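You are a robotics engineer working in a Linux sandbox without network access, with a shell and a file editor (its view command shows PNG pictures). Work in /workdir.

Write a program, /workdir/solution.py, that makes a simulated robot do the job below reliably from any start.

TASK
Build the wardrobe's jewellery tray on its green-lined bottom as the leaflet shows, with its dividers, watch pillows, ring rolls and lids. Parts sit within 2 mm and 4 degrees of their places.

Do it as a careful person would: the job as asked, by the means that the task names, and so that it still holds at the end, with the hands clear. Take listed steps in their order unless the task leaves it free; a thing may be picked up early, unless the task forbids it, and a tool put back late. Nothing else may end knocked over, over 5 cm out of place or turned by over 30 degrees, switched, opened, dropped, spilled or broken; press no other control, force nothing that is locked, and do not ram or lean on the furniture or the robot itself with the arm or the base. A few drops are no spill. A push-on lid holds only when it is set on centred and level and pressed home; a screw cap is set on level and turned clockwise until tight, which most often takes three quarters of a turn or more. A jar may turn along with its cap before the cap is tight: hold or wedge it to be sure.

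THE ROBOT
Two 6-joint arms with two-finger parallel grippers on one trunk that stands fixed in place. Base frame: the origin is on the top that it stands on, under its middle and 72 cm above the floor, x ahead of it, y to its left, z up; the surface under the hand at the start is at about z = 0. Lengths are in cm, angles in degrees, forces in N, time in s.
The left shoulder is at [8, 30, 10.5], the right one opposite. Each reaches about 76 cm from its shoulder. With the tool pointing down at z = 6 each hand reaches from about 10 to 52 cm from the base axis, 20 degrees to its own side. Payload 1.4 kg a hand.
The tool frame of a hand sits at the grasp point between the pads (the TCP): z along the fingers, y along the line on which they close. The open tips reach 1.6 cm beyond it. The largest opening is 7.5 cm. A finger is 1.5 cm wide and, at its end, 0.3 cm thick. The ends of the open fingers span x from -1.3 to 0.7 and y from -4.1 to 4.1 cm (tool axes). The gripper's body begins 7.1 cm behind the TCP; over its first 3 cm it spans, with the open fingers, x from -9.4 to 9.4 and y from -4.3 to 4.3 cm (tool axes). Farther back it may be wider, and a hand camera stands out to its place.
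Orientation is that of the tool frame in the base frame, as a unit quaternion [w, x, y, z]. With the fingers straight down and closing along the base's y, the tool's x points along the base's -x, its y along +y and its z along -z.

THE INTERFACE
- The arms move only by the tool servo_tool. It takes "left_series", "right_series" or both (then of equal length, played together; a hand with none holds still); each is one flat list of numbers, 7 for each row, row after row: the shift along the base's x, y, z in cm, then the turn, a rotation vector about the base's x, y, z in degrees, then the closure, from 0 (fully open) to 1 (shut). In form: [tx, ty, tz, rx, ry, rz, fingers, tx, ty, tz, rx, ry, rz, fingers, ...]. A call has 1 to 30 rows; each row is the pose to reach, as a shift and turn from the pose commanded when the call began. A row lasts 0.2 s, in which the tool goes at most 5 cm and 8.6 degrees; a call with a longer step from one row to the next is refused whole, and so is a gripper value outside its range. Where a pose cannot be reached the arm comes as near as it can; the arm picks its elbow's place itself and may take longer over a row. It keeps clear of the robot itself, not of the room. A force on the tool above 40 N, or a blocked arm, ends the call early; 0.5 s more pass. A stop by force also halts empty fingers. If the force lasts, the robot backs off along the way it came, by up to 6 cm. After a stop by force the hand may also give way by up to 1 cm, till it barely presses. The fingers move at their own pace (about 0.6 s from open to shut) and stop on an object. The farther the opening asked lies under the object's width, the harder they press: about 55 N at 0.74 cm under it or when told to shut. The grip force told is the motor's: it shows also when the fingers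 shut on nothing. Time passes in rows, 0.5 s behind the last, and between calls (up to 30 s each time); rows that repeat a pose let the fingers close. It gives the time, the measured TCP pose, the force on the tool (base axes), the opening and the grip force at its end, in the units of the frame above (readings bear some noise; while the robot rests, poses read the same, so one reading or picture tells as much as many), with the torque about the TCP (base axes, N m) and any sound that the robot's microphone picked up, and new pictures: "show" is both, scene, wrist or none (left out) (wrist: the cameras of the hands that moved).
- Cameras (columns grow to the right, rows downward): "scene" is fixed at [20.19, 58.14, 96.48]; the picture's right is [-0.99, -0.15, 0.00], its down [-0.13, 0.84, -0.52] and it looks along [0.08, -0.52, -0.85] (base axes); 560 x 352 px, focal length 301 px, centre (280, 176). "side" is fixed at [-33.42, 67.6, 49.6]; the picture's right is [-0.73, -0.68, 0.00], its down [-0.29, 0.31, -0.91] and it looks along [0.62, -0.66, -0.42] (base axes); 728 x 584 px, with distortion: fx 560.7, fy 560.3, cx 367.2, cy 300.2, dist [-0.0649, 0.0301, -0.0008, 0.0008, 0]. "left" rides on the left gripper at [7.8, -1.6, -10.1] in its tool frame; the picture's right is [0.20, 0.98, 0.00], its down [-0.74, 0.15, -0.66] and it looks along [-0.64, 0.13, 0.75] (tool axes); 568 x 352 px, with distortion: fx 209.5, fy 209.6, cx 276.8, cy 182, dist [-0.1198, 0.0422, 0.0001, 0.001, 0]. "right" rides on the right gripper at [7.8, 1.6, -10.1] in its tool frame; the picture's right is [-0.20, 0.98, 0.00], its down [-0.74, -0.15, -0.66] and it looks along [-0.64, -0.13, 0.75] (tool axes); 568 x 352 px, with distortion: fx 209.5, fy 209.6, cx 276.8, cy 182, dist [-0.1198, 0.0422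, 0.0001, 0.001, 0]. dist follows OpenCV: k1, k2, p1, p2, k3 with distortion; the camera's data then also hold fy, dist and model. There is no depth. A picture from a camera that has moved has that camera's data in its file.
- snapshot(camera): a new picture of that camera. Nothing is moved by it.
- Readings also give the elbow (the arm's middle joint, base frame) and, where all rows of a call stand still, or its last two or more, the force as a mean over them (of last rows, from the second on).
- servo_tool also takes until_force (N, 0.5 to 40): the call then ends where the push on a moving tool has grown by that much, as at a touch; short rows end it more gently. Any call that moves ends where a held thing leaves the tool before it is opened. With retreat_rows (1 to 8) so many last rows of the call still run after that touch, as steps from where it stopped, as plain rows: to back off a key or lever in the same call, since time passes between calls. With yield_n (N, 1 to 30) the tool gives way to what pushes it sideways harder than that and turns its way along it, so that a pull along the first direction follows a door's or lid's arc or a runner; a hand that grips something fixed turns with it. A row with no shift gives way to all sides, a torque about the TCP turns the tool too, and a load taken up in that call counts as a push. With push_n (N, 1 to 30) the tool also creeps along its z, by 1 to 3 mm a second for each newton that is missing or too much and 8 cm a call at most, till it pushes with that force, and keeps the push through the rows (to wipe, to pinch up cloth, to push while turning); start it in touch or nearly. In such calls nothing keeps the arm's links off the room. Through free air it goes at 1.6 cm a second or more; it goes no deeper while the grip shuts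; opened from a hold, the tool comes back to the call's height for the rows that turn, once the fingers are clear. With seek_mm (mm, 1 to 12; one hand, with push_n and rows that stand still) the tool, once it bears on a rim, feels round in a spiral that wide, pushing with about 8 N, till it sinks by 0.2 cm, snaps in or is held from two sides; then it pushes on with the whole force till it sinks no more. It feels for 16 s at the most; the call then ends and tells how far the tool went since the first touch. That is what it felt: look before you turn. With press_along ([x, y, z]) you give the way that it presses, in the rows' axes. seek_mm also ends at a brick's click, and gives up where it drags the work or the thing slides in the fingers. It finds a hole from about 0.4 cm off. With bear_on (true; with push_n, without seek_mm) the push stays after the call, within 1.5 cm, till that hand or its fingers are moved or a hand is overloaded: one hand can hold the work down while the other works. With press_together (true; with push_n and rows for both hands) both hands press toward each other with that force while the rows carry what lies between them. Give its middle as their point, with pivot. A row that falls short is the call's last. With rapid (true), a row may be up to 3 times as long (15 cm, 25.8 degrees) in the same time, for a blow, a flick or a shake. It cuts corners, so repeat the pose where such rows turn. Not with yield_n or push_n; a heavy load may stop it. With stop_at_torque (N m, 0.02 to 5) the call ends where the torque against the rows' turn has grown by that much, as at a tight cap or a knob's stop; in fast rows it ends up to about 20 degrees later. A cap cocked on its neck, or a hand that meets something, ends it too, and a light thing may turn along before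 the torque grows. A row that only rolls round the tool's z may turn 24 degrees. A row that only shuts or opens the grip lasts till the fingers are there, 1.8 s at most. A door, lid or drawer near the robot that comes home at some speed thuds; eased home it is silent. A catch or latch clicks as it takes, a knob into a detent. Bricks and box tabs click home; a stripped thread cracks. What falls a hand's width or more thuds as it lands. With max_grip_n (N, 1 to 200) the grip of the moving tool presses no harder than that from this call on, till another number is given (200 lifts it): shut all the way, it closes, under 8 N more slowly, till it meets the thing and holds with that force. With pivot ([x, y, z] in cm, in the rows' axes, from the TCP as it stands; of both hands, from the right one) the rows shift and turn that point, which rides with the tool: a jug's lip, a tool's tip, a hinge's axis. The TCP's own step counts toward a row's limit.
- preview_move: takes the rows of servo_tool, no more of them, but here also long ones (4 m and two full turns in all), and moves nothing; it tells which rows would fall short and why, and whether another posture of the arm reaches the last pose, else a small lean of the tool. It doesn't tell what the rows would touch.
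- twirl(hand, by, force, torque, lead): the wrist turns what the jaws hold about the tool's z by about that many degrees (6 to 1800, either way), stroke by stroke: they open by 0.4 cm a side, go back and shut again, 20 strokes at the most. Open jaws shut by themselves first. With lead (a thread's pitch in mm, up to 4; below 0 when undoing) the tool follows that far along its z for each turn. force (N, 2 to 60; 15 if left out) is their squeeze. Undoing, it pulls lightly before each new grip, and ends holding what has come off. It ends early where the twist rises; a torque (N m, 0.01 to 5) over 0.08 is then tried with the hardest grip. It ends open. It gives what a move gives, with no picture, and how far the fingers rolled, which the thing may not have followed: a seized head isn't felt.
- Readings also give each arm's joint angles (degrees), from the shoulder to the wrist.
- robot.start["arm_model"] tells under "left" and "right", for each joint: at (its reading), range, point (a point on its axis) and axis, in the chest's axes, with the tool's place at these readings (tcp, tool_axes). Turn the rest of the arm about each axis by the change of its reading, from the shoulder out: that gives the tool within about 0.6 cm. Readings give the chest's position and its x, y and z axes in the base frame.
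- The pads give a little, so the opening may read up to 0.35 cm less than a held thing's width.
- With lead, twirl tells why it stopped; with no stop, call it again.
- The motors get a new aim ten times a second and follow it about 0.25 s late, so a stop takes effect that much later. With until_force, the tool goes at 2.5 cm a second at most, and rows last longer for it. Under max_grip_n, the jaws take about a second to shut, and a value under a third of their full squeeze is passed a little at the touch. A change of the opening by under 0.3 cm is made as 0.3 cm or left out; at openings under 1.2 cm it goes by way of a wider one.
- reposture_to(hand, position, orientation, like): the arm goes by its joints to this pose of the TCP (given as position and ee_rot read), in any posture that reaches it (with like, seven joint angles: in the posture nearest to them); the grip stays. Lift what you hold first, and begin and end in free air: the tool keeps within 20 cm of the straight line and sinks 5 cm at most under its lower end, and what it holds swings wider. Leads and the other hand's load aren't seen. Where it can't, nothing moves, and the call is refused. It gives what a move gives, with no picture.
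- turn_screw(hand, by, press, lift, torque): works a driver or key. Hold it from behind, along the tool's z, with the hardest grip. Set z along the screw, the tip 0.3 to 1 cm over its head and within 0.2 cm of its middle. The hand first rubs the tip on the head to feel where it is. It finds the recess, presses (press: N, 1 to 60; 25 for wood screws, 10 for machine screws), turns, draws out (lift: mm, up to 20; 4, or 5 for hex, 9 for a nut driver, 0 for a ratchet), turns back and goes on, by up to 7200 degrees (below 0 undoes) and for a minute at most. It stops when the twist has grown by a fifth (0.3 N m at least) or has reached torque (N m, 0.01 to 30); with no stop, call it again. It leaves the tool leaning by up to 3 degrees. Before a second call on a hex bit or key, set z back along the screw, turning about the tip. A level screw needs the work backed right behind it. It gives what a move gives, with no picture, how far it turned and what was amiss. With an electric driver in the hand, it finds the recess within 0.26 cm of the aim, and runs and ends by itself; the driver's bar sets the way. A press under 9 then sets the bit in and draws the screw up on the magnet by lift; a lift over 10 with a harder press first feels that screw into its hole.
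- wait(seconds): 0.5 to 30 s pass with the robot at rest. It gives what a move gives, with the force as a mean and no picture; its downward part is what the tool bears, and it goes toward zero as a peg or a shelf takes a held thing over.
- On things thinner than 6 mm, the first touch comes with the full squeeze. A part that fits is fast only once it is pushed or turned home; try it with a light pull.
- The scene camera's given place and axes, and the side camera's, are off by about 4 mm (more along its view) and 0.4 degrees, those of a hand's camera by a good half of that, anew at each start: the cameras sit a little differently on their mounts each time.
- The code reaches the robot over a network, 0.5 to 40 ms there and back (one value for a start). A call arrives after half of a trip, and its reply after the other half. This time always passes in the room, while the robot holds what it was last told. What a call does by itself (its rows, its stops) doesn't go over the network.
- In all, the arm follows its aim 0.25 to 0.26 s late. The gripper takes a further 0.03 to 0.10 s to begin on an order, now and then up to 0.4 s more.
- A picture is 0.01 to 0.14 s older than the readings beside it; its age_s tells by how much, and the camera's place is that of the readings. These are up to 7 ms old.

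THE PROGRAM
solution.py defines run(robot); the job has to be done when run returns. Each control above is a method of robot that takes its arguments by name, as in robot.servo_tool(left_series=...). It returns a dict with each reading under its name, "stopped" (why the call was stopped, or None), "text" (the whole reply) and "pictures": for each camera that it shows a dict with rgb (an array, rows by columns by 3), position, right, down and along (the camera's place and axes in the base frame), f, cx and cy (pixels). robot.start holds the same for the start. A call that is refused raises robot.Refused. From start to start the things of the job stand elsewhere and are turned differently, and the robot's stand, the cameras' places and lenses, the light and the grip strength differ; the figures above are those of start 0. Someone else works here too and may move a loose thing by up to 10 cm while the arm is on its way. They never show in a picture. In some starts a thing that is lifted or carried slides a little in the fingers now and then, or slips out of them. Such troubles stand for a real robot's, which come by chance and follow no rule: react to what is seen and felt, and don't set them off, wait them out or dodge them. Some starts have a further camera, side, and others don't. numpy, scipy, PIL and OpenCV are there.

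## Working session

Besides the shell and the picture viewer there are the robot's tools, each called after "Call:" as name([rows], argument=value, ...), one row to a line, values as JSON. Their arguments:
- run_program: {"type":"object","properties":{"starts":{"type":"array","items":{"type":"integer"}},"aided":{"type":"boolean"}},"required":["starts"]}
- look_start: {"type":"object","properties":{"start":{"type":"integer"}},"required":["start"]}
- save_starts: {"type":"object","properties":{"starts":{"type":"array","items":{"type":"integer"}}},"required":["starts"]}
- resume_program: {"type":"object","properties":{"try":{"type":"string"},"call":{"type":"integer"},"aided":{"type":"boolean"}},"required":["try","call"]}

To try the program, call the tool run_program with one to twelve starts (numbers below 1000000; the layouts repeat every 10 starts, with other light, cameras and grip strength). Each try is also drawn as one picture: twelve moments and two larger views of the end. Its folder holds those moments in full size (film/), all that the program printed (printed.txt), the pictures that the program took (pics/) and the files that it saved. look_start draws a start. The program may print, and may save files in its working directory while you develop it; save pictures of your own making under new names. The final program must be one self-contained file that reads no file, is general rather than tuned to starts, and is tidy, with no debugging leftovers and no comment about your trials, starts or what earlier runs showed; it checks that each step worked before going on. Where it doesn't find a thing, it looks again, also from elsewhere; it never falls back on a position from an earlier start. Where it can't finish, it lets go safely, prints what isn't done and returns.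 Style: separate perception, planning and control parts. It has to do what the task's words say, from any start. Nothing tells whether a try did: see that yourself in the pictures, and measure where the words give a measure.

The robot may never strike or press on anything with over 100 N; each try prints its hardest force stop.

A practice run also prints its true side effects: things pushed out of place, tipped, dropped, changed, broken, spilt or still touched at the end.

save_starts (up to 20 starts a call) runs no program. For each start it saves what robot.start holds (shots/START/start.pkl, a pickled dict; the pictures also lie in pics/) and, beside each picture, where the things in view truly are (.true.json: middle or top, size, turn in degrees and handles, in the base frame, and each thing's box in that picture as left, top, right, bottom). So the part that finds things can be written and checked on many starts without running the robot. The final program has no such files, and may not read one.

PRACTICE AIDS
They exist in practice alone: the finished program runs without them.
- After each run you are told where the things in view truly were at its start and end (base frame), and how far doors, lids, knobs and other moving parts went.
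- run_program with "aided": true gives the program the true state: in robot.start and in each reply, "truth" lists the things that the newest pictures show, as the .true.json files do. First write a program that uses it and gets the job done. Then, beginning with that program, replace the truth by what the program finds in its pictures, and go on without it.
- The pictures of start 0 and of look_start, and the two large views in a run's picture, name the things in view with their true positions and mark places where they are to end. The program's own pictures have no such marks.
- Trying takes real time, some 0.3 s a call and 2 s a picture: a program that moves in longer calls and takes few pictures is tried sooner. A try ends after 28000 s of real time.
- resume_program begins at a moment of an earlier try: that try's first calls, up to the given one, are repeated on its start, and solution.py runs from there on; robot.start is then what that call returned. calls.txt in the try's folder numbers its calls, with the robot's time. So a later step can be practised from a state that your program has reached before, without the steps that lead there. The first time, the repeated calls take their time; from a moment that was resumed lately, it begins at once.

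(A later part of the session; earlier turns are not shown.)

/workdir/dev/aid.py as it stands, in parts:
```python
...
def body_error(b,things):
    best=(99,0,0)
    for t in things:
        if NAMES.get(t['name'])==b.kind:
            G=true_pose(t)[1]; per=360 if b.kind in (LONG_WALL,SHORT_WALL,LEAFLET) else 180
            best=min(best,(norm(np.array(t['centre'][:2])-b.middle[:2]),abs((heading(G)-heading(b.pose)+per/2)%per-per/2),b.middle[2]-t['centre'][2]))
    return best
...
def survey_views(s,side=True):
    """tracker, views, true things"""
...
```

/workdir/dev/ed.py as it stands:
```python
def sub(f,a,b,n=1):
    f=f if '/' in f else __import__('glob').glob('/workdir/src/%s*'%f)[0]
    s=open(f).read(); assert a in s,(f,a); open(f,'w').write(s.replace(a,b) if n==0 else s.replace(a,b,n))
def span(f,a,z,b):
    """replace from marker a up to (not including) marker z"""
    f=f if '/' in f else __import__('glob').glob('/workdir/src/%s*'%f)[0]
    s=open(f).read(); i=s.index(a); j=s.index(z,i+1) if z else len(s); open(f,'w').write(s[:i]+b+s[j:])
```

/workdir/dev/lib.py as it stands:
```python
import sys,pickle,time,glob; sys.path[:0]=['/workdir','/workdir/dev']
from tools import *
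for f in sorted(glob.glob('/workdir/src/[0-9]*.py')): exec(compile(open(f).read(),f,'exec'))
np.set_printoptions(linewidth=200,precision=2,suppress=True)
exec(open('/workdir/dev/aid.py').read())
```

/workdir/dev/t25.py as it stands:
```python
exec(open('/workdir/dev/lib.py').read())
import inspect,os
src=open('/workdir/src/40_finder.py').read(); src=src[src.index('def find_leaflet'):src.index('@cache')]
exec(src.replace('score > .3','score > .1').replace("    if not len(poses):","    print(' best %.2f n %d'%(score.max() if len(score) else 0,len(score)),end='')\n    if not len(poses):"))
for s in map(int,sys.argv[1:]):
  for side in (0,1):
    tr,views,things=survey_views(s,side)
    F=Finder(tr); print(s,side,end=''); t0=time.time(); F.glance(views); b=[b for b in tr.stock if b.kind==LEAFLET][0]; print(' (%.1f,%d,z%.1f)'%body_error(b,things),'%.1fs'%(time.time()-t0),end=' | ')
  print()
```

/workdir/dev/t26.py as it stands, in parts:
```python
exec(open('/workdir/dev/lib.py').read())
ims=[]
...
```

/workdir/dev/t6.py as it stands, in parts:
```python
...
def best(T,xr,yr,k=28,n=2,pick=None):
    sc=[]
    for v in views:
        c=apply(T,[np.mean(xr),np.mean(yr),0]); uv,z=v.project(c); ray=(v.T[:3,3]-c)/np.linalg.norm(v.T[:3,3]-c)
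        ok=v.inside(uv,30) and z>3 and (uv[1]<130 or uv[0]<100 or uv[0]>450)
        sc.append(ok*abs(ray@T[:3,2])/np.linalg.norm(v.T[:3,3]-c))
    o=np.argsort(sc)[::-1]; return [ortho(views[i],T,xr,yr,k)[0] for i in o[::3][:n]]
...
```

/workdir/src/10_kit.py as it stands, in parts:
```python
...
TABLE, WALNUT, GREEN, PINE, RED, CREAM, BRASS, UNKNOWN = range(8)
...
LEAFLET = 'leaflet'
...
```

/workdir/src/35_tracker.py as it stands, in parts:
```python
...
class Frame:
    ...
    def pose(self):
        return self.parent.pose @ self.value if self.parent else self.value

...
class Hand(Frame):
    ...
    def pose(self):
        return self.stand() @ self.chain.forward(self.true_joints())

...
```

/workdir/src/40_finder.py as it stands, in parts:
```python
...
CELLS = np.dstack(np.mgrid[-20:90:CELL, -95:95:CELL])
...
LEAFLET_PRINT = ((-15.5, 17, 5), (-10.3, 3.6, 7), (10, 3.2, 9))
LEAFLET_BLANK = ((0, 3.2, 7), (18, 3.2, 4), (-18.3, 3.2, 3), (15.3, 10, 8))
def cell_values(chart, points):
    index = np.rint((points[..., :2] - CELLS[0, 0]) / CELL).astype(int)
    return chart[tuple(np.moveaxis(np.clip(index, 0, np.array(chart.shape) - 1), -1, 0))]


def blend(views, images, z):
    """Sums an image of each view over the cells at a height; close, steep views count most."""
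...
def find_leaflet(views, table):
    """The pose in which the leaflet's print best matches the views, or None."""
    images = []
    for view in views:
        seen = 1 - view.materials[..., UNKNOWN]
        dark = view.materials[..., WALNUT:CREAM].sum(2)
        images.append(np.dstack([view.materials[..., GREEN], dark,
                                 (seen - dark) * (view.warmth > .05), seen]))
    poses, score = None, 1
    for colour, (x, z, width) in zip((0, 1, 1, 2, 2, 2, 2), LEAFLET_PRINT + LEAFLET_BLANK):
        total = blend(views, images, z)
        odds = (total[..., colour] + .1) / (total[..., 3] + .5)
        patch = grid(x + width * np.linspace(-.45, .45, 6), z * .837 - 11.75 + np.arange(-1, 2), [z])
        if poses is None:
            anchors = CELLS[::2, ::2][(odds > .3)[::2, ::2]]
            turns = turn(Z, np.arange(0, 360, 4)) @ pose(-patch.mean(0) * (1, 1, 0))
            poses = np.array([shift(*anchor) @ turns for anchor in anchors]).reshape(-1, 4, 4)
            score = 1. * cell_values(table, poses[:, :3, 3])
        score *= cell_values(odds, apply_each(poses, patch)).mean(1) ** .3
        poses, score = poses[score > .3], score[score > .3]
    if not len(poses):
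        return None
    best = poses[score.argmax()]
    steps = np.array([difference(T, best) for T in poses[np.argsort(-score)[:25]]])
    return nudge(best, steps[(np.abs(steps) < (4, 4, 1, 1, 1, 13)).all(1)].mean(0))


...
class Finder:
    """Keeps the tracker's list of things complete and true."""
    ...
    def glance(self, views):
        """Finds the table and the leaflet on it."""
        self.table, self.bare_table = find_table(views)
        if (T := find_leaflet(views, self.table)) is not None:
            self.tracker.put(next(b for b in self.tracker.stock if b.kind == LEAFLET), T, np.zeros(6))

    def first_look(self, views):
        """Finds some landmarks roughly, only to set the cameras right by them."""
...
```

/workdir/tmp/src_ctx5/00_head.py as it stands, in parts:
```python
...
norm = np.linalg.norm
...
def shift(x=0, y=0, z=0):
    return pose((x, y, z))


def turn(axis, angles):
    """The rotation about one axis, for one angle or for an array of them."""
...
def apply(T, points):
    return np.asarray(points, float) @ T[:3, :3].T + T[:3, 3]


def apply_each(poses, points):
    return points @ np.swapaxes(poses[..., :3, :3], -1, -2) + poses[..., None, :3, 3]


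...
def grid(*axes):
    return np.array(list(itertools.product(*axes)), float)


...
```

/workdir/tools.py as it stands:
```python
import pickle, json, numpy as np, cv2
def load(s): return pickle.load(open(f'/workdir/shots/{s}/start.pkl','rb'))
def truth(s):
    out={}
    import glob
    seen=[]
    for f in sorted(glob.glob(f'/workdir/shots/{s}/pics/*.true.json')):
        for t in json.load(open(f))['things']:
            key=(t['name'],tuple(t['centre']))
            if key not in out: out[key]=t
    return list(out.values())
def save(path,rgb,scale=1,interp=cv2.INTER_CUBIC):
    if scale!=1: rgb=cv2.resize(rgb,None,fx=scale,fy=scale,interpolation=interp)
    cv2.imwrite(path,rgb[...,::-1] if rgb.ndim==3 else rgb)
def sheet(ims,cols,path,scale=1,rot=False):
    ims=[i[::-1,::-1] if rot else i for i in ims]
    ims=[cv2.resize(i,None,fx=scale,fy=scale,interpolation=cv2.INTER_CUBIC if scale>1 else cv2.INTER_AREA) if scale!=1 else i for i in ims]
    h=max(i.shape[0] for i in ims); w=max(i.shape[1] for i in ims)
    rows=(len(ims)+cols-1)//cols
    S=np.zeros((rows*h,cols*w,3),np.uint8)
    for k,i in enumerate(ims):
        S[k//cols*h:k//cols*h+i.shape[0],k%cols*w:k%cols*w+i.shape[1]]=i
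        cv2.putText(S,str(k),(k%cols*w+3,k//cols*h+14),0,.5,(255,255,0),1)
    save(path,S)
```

View /workdir/tmp/a.png

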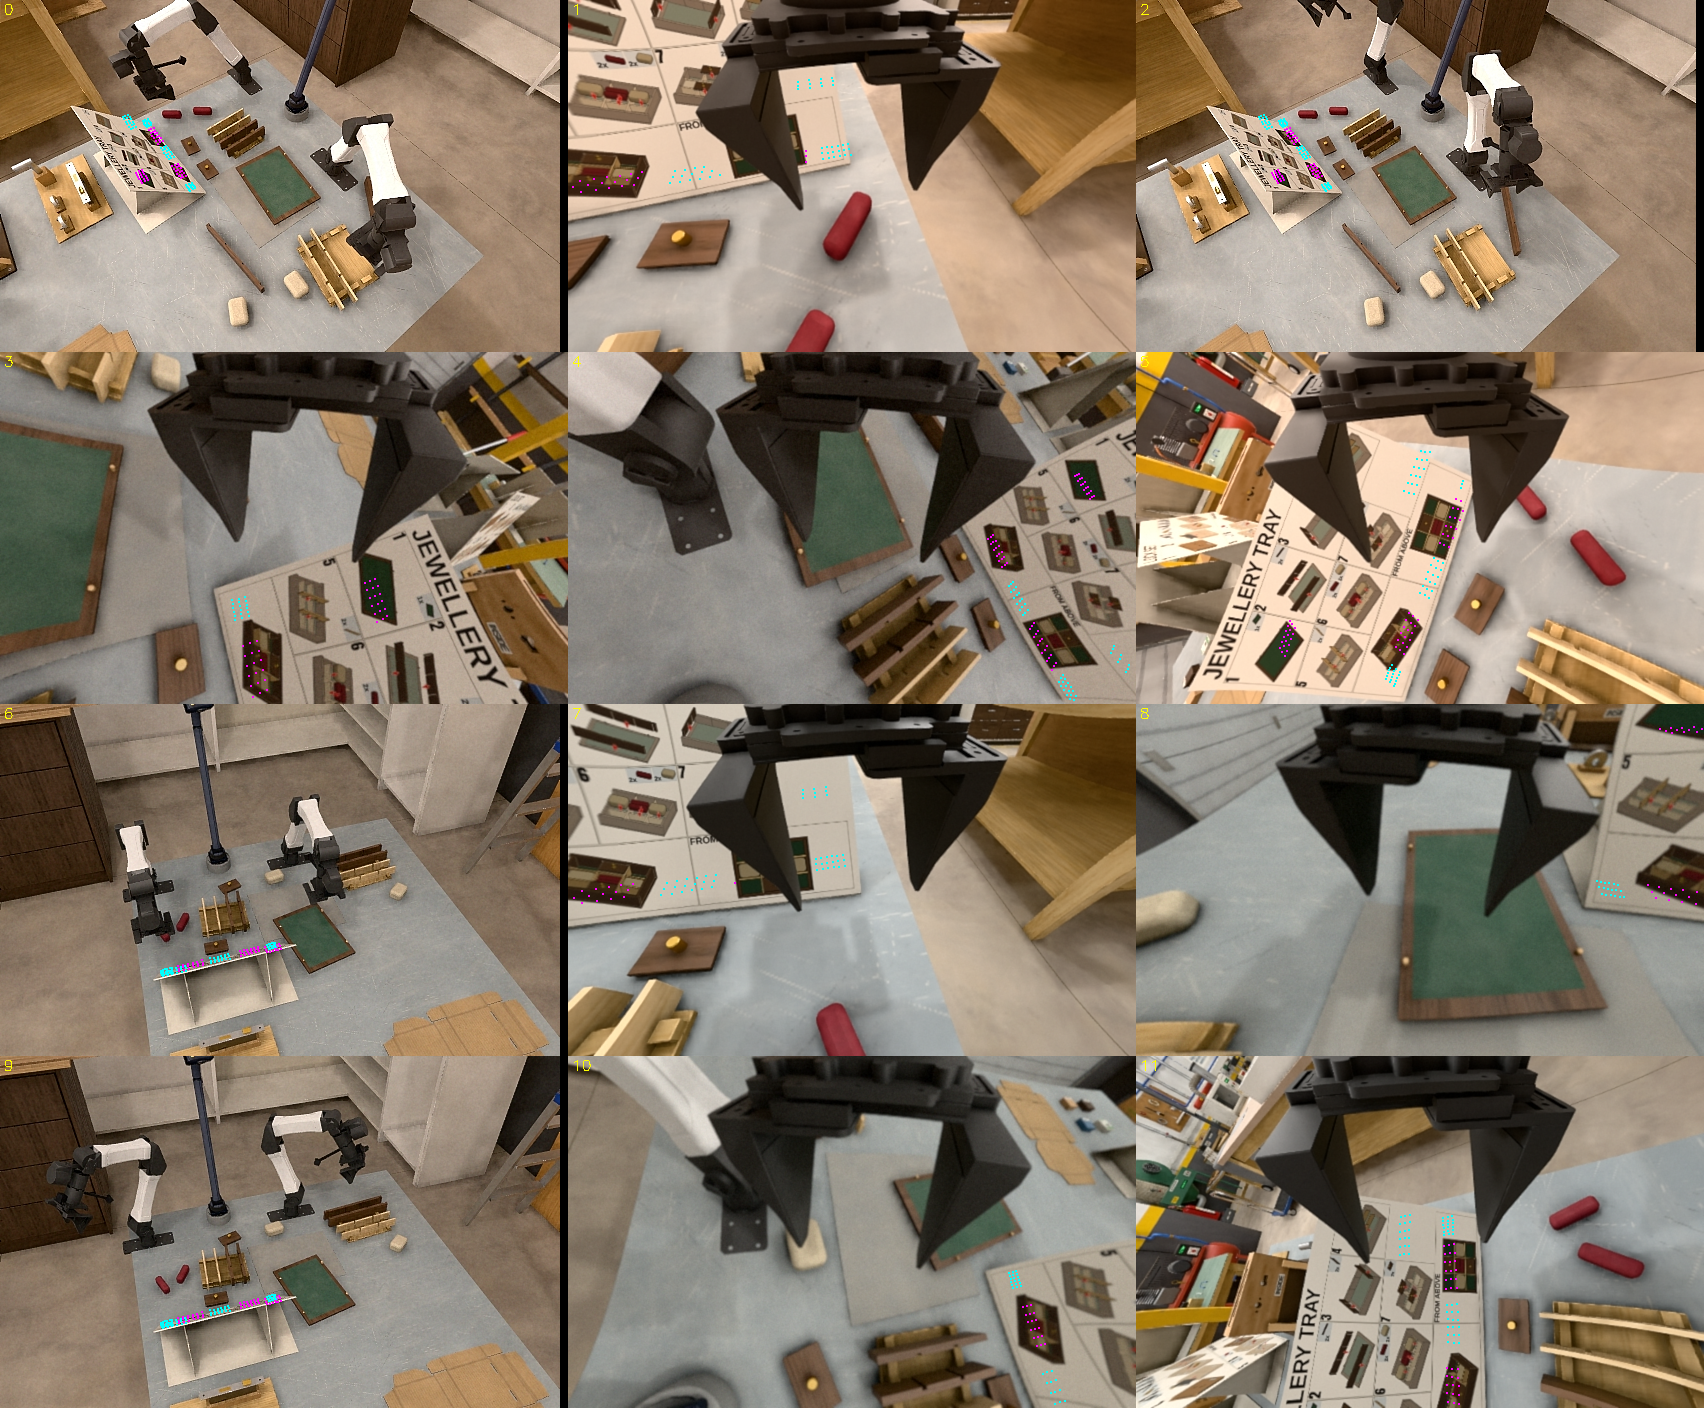

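```bash
cd /workdir; python - <<'E'
exec(open('/workdir/dev/ed.py').read())
span('40','def find_leaflet','    if not len(poses):','''def find_leaflet(views, table, bare):
    """The pose in which the leaflet's print best matches the views and its foot the end of the
    bare table, or None."""
    images = []
    for view in views:
        green = view.materials[..., GREEN] + view.materials[..., UNKNOWN]
        dark = green + view.materials[..., WALNUT] + view.materials[..., RED]
        images.append(np.dstack([green, dark, (1 - dark) * (view.warmth > .05), np.ones_like(dark)]))
    clues = []
    for colour, (x, z, width) in zip((0, 1, 1, 2, 2, 2, 2), LEAFLET_PRINT + LEAFLET_BLANK):
        total = blend(views, images, z)
        patch = grid(x + width * np.linspace(-.45, .45, 6), z * .837 - 11.75 + np.arange(-1, 2), [0])
        clues.append(((total[..., colour] + .1) / (total[..., 3] + .5), patch))
    clues += [(chart, grid(np.arange(-20, 21, 2), ys, [0]))
              for chart, ys in ((1 - .95 * bare, (-11, -9)), (.3 + .7 * bare, (-12.5, -13.5)))]
    chart, patch = clues[0]
    turns = turn(Z, np.arange(0, 360, 4)) @ pose(-patch.mean(0))
    poses = np.array([shift(*anchor) @ turns for anchor in CELLS[::2, ::2][(chart > .3)[::2, ::2]]])
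    poses = poses.reshape(-1, 4, 4)
    score = 1. * cell_values(table, poses[:, :3, 3])
    for chart, patch in clues:
        poses, score = poses[score > .25], score[score > .25]
        score *= cell_values(chart, apply_each(poses, patch)).mean(1) ** .3
''')
sub('40','find_leaflet(views, self.table)','find_leaflet(views, self.table, self.bare_table)')
E
python dev/t25.py 40 41 42 43 44 45 46 47 48 49 50 51 52 53 54 55 56 57 58 59
```

```text
40 0 best 0.59 n 248 (0.3,0,z0.0) 1.8s | 40 1 best 0.60 n 318 (0.3,0,z0.0) 2.3s | 
41 0 best 0.55 n 234 (1.2,0,z0.0) 1.8s | 41 1 best 0.54 n 275 (1.0,0,z0.0) 2.1s | 
42 0 best 0.31 n 114 (0.3,4,z0.0) 1.9s | 42 1 best 0.32 n 145 (0.4,4,z0.0) 2.3s | 
43 0 best 0.51 n 155 (0.9,0,z0.0) 1.8s | 43 1 best 0.54 n 317 (1.0,0,z0.0) 2.4s | 
44 0 best 0.48 n 309 (0.6,1,z0.0) 1.7s | 44 1 best 0.48 n 283 (0.4,0,z0.0) 2.2s | 
45 0 best 0.41 n 105 (0.3,2,z0.0) 1.7s | 45 1 best 0.42 n 152 (0.3,2,z0.0) 2.1s | 
46 0 best 0.46 n 68 (0.6,2,z0.0) 1.7s | 46 1 best 0.48 n 128 (0.5,0,z0.0) 2.2s | 
47 0 best 0.50 n 470 (0.4,0,z0.0) 1.7s | 47 1 best 0.42 n 408 (0.6,0,z0.0) 2.0s | 
48 0 best 0.33 n 192 (1.8,3,z0.0) 1.8s | 48 1 best 0.34 n 183 (1.5,3,z0.0) 2.2s | 
49 0 best 0.34 n 74 (0.5,3,z0.0) 1.7s | 49 1 best 0.39 n 148 (0.4,2,z0.0) 2.1s | 
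50 0 best 0.52 n 273 (0.9,1,z0.0) 1.7s | 50 1 best 0.58 n 279 (0.7,0,z0.0) 2.2s | 
51 0 best 0.35 n 38 (2.3,2,z0.0) 1.8s | 51 1 best 0.41 n 42 (1.3,1,z0.0) 2.1s | 
52 0 best 0.55 n 189 (0.8,2,z0.0) 1.8s | 52 1 best 0.39 n 164 (0.8,2,z0.0) 2.3s | 
53 0 best 0.55 n 552 (1.0,0,z0.0) 2.1s | 53 1 best 0.56 n 619 (1.4,1,z0.0) 2.3s | 
54 0 best 0.25 n 54 (41.1,174,z0.0) 1.7s | 54 1 best 0.24 n 65 (41.3,173,z0.0) 2.1s | 
55 0 best 0.36 n 92 (1.1,1,z0.0) 1.5s | 55 1 best 0.38 n 110 (1.3,0,z0.0) 2.0s | 
56 0 best 0.48 n 105 (0.3,0,z0.0) 1.6s | 56 1 best 0.48 n 85 (0.1,0,z0.0) 2.1s | 
57 0 best 0.40 n 312 (0.6,0,z0.0) 1.6s | 57 1 best 0.39 n 296 (0.6,0,z0.0) 1.9s | 
58 0 best 0.24 n 32 (4.9,9,z0.0) 1.5s | 58 1 best 0.25 n 3 (4.9,9,z0.0) 2.0s | 
59 0 best 0.34 n 50 (0.1,4,z0.0) 1.7s | 59 1 best 0.37 n 71 (0.4,2,z0.0) 2.2s | 
```

```bash
cd /workdir; sed -i 's/score > .25/score > .15/g' src/40_finder.py; cat > dev/t25.py <<'E'
exec(open('/workdir/dev/lib.py').read())
import inspect,os
src=open('/workdir/src/40_finder.py').read(); src=src[src.index('def find_leaflet'):src.index('@cache')]
exec(src.replace("    best = poses[score.argmax()]","    best = poses[score.argmax()]; far=norm(poses[:,:2,3]-best[:2,3],axis=1)>9; print(' best %.2f/%.2f'%(score.max(),max(score[far],default=0)),'(%.1f,%d,z%.1f)'%body_error(SimpleNamespace(kind=LEAFLET,pose=best,middle=best[:3,3]),things),np.array([cell_values(c,apply(best,p)).mean() for c,p in clues]))"))
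for s in map(int,sys.argv[1:]):
    tr,views,things=survey_views(s,0)
    F=Finder(tr); print(s); F.first_look(views)
E
export OMP_NUM_THREADS=1 OPENBLAS_NUM_THREADS=1; (python dev/t25.py 54 42 48 49 > tmp/o1 &  python dev/t25.py 58 51 55 59 > tmp/o2; wait); cat tmp/o1 tmp/o2
```

```text
54
 best 0.25/0.24 (41.3,174,z-11.8) [0.79 0.18 0.79 0.57 0.71 0.72 0.79 1.   0.38]
 best 0.25/0.23 (41.3,174,z-11.8) [0.55 0.24 0.73 0.81 0.66 0.74 0.7  1.   0.37]
42
 best 0.31/0.25 (1.0,1,z-11.8) [0.27 0.5  0.32 0.91 0.84 0.86 0.88 1.   0.82]
 best 0.37/0.24 (1.0,1,z-11.8) [0.28 0.5  0.38 0.91 0.95 0.87 0.9  1.   0.97]
48
 best 0.33/0.24 (2.3,5,z-11.8) [0.29 0.46 0.37 0.94 0.96 0.77 0.97 0.95 0.78]
 best 0.34/0.25 (1.7,2,z-11.8) [0.38 0.43 0.35 0.98 0.96 0.78 0.97 0.73 0.88]
49
 best 0.34/0.25 (1.1,1,z-11.8) [0.31 0.4  0.41 0.9  0.9  0.88 0.96 0.98 0.8 ]
 best 0.43/0.23 (0.8,3,z-11.8) [0.43 0.49 0.52 0.91 0.81 0.97 0.94 0.84 0.98]
58
 best 0.24/0.23 (4.5,5,z-11.8) [0.14 0.59 0.24 0.9  0.85 0.8  0.93 0.95 0.85]
 best 0.32/0.24 (3.3,5,z-11.8) [0.16 0.55 0.39 0.96 0.96 0.96 0.95 0.91 0.88]
51
 best 0.35/0.27 (2.5,1,z-11.8) [0.31 0.41 0.33 0.97 0.91 0.96 0.92 1.   0.88]
 best 0.35/0.21 (1.3,3,z-11.8) [0.3  0.44 0.43 0.84 0.77 0.98 0.94 0.89 1.  ]
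55
 best 0.36/0.23 (1.6,0,z-11.8) [0.5  0.34 0.39 0.92 0.97 0.8  0.96 0.95 0.75]
 best 0.51/0.30 (0.9,0,z-11.8) [0.7  0.62 0.33 0.97 0.98 0.98 0.96 1.   0.83]
59
 best 0.34/0.24 (1.3,1,z-11.8) [0.41 0.35 0.29 0.94 0.95 0.81 0.98 0.98 1.  ]
 best 0.38/0.24 (1.3,1,z-11.8) [0.42 0.47 0.31 0.96 0.95 0.84 0.98 0.95 0.9 ]
```

```bash
cd /workdir; ls; wc -l src/*.py dev/*.py; ls runs | tail -30
```

```text
body.py
build.py
dev
exlib.py
exlib2.py
kin.py
pics
runs
shots
solution.py
src
start0
tmp
tools.py
   115 src/00_head.py
   205 src/10_kit.py
   124 src/20_arm_model.py
   221 src/30_pictures.py
   421 src/35_tracker.py
   380 src/40_finder.py
   143 src/50_planner.py
   237 src/55_route.py
   173 src/60_arm.py
   174 src/65_fitting.py
   276 src/70_job.py
    77 dev/aid.py
   172 dev/core0.py
     3 dev/cp.py
     7 dev/ed.py
    40 dev/geom.py
    98 dev/hooks.py
     5 dev/lib.py
    12 dev/run_aided.py
    10 dev/run_full.py
     9 dev/run_survey.py
    18 dev/t1.py
    51 dev/t10.py
    11 dev/t11.py
    21 dev/t12.py
     7 dev/t13.py
     7 dev/t14.py
    14 dev/t15.py
    11 dev/t16.py
    14 dev/t17.py
    14 dev/t18.py
     7 dev/t19.py
    69 dev/t2.py
    12 dev/t20.py
     7 dev/t21.py
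    14 dev/t22.py
    16 dev/t23.py
     9 dev/t24.py
     7 dev/t25.py
    12 dev/t26.py
    30 dev/t3.py
    41 dev/t4.py
    22 dev/t5.py
    26 dev/t6.py
    26 dev/t7.py
    34 dev/t8.py
    15 dev/t9.py
     7 dev/v.py
  3424 total
011_start45
011_start46
011_start47
011_start48
011_start49
012_start50
012_start51
012_start52
012_start53
012_start54
012_start55
012_start56
012_start57
012_start58
012_start59
013_start50
013_start52
013_start54
013_start55
013_start56
015_start50
015_start51
015_start52
015_start53
015_start54
015_start55
015_start56
015_start57
015_start58
015_start59
```

```bash
cd /workdir; cat src/00_head.py src/10_kit.py
```

```text
"""Builds the jewellery tray with two arms.

The file has four parts: models (geometry, the kit, the arms), perception (finding and
tracking things in the pictures), planning (grasps and paths) and control (the moves
and the job). Lengths are in cm, angles in degrees, and poses are 4 x 4 matrices.
"""
import itertools
from collections import namedtuple
from functools import cache, cached_property
from types import SimpleNamespace

import cv2
import numpy as np
from scipy import ndimage
from scipy.spatial import ConvexHull
from scipy.spatial.distance import cdist
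from scipy.spatial.transform import Rotation

SIDES = ('left', 'right')
X, Y, Z = range(3)
norm = np.linalg.norm


class Trouble(Exception):
    """A step did not work out."""


def other_side(side):
    return SIDES[1 - SIDES.index(side)]


# ======================================================================================
# Models: poses
# ======================================================================================

def rot(vector):
    return cv2.Rodrigues(np.radians(np.asarray(vector, float)))[0]


def rotvec(matrix):
    return Rotation.from_matrix(matrix).as_rotvec(degrees=True)


def pose(position=(0, 0, 0), rotation=np.eye(3)):
    T = np.eye(4)
    T[:3, :3], T[:3, 3] = rotation, position
    return T


def shift(x=0, y=0, z=0):
    return pose((x, y, z))


def turn(axis, angles):
    """The rotation about one axis, for one angle or for an array of them."""
    angles = np.radians(angles)
    i, j = (axis + 1) % 3, (axis + 2) % 3
    T = np.zeros(np.shape(angles) + (4, 4))
    T[..., axis, axis] = T[..., 3, 3] = 1
    T[..., i, i] = T[..., j, j] = np.cos(angles)
    T[..., j, i] = np.sin(angles)
    T[..., i, j] = -T[..., j, i]
    return T


def flat(x, y, z, yaw):
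    return shift(x, y, z) @ turn(Z, yaw)


def inv(T):
    return np.linalg.inv(T)


def apply(T, points):
    return np.asarray(points, float) @ T[:3, :3].T + T[:3, 3]


def apply_each(poses, points):
    return points @ np.swapaxes(poses[..., :3, :3], -1, -2) + poses[..., None, :3, 3]


def nudge(T, step):
    """Shifts a pose and turns it about its own origin, both in its parent's axes."""
    return pose(T[:3, 3] + step[:3], rot(step[3:]) @ T[:3, :3])


def difference(A, B):
    """The step that nudges pose B onto pose A."""
    return np.r_[A[:3, 3] - B[:3, 3], rotvec(A[:3, :3] @ B[:3, :3].T)]


def between(A, B, shares):
    """Poses on the straight way from A to B."""
    step = difference(B, A)
    return np.array([nudge(A, share * step) for share in shares])


def screws(axes, origin):
    """Turns a nudge in these axes about this origin into a twist about the base origin."""
    return np.block([[axes, np.radians(np.cross(origin, axes.T).T)], [np.zeros((3, 3)), axes]])


def heading(T):
    return np.degrees(np.arctan2(T[1, 0], T[0, 0]))


def is_upright(T):
    return T[Z, Z] > .8


def grid(*axes):
    return np.array(list(itertools.product(*axes)), float)


HALF_TURN = turn(Z, 180)


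# ======================================================================================
# Models: the kit
# ======================================================================================

TABLE, WALNUT, GREEN, PINE, RED, CREAM, BRASS, UNKNOWN = range(8)


class Solid:
    """A convex piece of one material; a smooth one has no edges but its outline."""

    def __init__(self, cloud, material, smooth=False):
        hull = ConvexHull(cloud)
        self.material, self.smooth = material, smooth
        self.cloud = hull.points[hull.vertices]
        self.planes = np.unique(hull.equations.round(5), axis=0)
        self.low, self.high = self.cloud.min(0), self.cloud.max(0)

    def distance(self, points):
        """How far points are outside a box or a wedge; below zero inside."""
        beyond = points @ self.planes[:, :3].T + self.planes[:, 3]
        return norm(np.maximum(beyond, 0), axis=-1) + np.minimum(beyond.max(-1), 0)


def box(x, y, z, material):
    """A box from three ranges; a single number is a size about the origin."""
    return Solid(grid(*[(-r / 2, r / 2) if np.isscalar(r) else r for r in (x, y, z)]), material)


def peg(x, y, rings, material):
    angles = np.linspace(0, 2 * np.pi, 16, endpoint=False)
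    return Solid([(x + r * np.cos(a), y + r * np.sin(a), z) for r, z in rings for a in angles],
                 material, smooth=True)


def cushion(size, radius, material):
    corner = np.array([v for v in grid(*[(0, .42, 1)] * 3) if v.max() == 1])
    corner = np.array(size) / 2 - radius + radius * corner / norm(corner, axis=1)[:, None]
    cloud = np.vstack([corner * signs for signs in grid(*[(-1, 1)] * 3)])
    return Solid(cloud + (0, 0, size[Z] / 2), material, smooth=True)


def between_cuts(length, cuts):
    """What is left of a length after cuts (middle, width) on both sides of its middle."""
    ends = sorted(s * middle + e * width / 2 for middle, width in cuts
                  for s in (-1, 1) for e in (-1, 1))
    ends = [-length / 2, *ends, length / 2]
    return list(zip(ends[::2], ends[1::2]))


class Shape:
    """Solids that form one thing, and fewer that bound it for the arms to keep clear of."""

    def __init__(self, solids, bounds=None):
        self.solids = solids
        self.low = np.min([s.low for s in solids], 0)
        self.high = np.max([s.high for s in solids], 0)
        self.size, self.middle = self.high - self.low, (self.high + self.low) / 2
        self.bounds = bounds or [box(*zip(self.low, self.high), UNKNOWN)]

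    def distance(self, points):
        return np.min([bound.distance(points) for bound in self.bounds], 0)

    @cached_property
    def edges(self, spacing=.3):
        """Rows of point and step along those edges that the joined boxes still have."""
        boxes = [s for s in self.solids if len(s.cloud) == 8 and s.material != UNKNOWN]
        rows = [np.zeros((0, 6))]
        for solid, axis, corner in itertools.product(boxes, range(3), grid((0, 1), (0, 1))):
            size, across = solid.high - solid.low, [(axis + 1) % 3, (axis + 2) % 3]
            if size[axis] < .2:
                continue
            count = max(2, int(size[axis] / spacing))
            step = np.eye(3)[axis] * size[axis] / count
            points = solid.low + np.outer(np.arange(count) + .5, step)
            points[:, across] += corner * size[across]
            around = np.full((4, count), -1)
            for materials, side in zip(around, ((-1, -1), (1, -1), (1, 1), (-1, 1))):
                probe = points.copy()
                probe[:, across] += .004 * np.array(side)
                for other in boxes:
                    materials[((probe > other.low) & (probe < other.high)).all(1)] = other.material
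            a, b, c, d = around
            level = ((a == b) & (c == d)) | ((a == d) & (b == c))
            rows.append(np.c_[points, np.tile(step, (count, 1))][~level & (around.min(0) < 0)])
        return np.unique(np.vstack(rows).round(4), axis=0)

    def corners(self):
        return grid(*zip(self.low, self.high))

    @cached_property
    def skin(self):
        """Points on the edges of the bounding box."""
        corners = self.corners()
        return np.vstack([np.linspace(a, b, 2 + int(norm(a - b) / 1.2))
                          for a, b in itertools.combinations(corners, 2) if (a != b).sum() == 1])


def wall(length, thickness, grooves):
    back, cut, front = -thickness / 2, thickness / 2 - .4, thickness / 2
    return [box(length, (back, cut), (0, 4.5), WALNUT)] + \
        [box(x, (cut, front), (0, 4.5), WALNUT) for x in between_cuts(length, grooves)]


def divider(length, notch_at, whole, notched):
    return [box(length, .6, whole, PINE)] + \
        [box(x, .6, notched, PINE) for x in between_cuts(length, [(notch_at, .68)])]


SLOTS, SLOT_FLOOR = (-6.75, -2.25, 2.25, 6.75), .9


def holder(length):
    """A plate with two combs; the boards stand in them along its x."""
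    rails = [sorted(s * np.array([length / 2 - 2.3, length / 2 - .8])) for s in (-1, 1)]
    teeth = between_cuts(17.5, [(y, 1) for y in SLOTS if y > 0])
    plate = box(length, 17.5, (0, .6), PINE)
    return Shape([plate] + [box(x, 17.5, (.6, .9), PINE) for x in rails]
                 + [box(x, y, (.9, 2.1), PINE) for x in rails for y in teeth],
                 bounds=[plate] + [box(x, 17.5, (.6, 2.1), PINE) for x in rails])


FLOOR, WALL_TOP, DIVIDER_TOP = .9, 5.4, 4.5     # heights in the tray's frame
PINS = grid((-8.5, 8.5), (-8.9, 8.9), (FLOOR + .9,))


def lined_bottom():
    plate, lining = box(27, 19, (0, FLOOR), WALNUT), box(23.7, 16.5, (FLOOR, FLOOR + .04), GREEN)
    pins = [peg(x, y, [(.3, FLOOR), (.3, top - .15), (.18, top)], PINE) for x, y, top in PINS]
    return Shape([plate, lining] + pins,
                 bounds=[plate] + [box(*zip(pin.low, pin.high), PINE) for pin in pins])


BOTTOM, LONG_WALL, SHORT_WALL, LONG_DIVIDER, SHORT_DIVIDER, ROLL, PILLOW, LID = KIT = (
    'bottom', 'long wall', 'short wall', 'long divider', 'short divider', 'ring roll',
    'watch pillow', 'lid')
LONG_HOLDER, SHORT_HOLDER = HOLDERS = 'long holder', 'short holder'
LEAFLET = 'leaflet'
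BOARDS = (LONG_WALL, SHORT_WALL, LONG_DIVIDER, SHORT_DIVIDER)
CUSHIONS = (ROLL, PILLOW)
HELD_IN = dict(zip(BOARDS, HOLDERS * 2))

# Each origin is under the thing's middle; x is along its length and grooves face +y.
SHAPES = {kind: Shape(solids) for kind, solids in {
    LONG_WALL: wall(27, 1.2, [(12.4, 1.08), (4.2, .68)]),
    SHORT_WALL: wall(17.32, 1, [(2.9, .68)]),
    LONG_DIVIDER: divider(24.52, 4.2, (0, 1.8), (1.8, 3.6)),
    SHORT_DIVIDER: divider(17.32, 2.9, (1.8, 3.6), (0, 1.8)),
    ROLL: [cushion((7.6, 2.5, 3.2), .83, RED)],
    PILLOW: [cushion((7.2, 5, 3.8), 1.1, CREAM)],
    LID: [box(7.66, 4.95, (0, .4), WALNUT), box(8.3, 4.95, (.4, 1), WALNUT),
          peg(0, 0, [(.6, 1), (.6, 2.6)], BRASS)],
}.items()}
EASEL = [Solid([(x, y, z) for x in (-21, 21) for y, z in ((-11.75, 0), (11.75, 0), (8, 23.6),
                                                          (11.75, 23.6))], UNKNOWN)]
SHAPES.update({BOTTOM: lined_bottom(), LONG_HOLDER: holder(20), SHORT_HOLDER: holder(14),
               LEAFLET: Shape(EASEL, EASEL)})


def marks(*groups):
    return np.vstack([np.c_[grid(*where), np.tile(normal, (len(grid(*where)), 1))]
                      for *where, normal in groups])


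# Points in the grooves, notches and holes that tell which way round a board is, each with the
# normal of its face.
MARKS = {
    LONG_WALL: marks(((-12.4, -4.2, 4.2, 12.4), (.6,), (.7, 2.2, 3.8), (0, 1, 0)),
                     ((-12.4, -4.2, 4.2, 12.4), (.42,), (4.5,), (0, 0, 1)),
                     ((-8.5, 8.5), (-.1, 0, .1), (0,), (0, 0, -1))),
    SHORT_WALL: marks(((-2.9, 2.9), (.5,), (.7, 2.2, 3.8), (0, 1, 0)),
                      ((-2.9, 2.9), (.32,), (4.5,), (0, 0, 1))),
    LONG_DIVIDER: marks(*[((-4.2, 4.2), (.3 * s,), (2.4, 3), (0, s, 0)) for s in (-1, 1)]),
    SHORT_DIVIDER: marks(*[((-2.9, 2.9), (.3 * s,), (.6, 1.2), (0, s, 0)) for s in (-1, 1)]),
}


def pair(x, y, z, yaw):
    return [flat(x, y, z, yaw), flat(-x, -y, z, yaw + 180)]


# The places in the tray's frame, in the leaflet's order.
PLACES = {
    LONG_WALL: pair(0, -8.9, FLOOR, 0),
    SHORT_WALL: pair(12.4, 0, FLOOR, 90),
    LONG_DIVIDER: pair(0, -2.9, FLOOR, 0),
    SHORT_DIVIDER: pair(4.2, 0, FLOOR, 90),
    ROLL: pair(0, -1.28, FLOOR, 0),
    PILLOW: pair(8.2, 0, FLOOR, 0),
    LID: pair(0, -5.75, DIVIDER_TOP - .4, 0),
}


def seats(kind, places):
    """The poses that a part may have in some places; a wall has its grooves inward."""
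    ways = [np.eye(4)] if kind in (LONG_WALL, SHORT_WALL) else [np.eye(4), HALF_TURN]
    return [place @ way for place in places for way in ways]


def seat_of(kind, T):
    """The seat in which a part lies, going by its pose in the tray's frame, or None."""
    corners, slack = SHAPES[kind].corners(), .7 if kind in CUSHIONS else .35
    return next((seat for seat in seats(kind, PLACES[kind])
                 if norm(apply(T, corners) - apply(seat, corners), axis=1).max() < slack), None)
```

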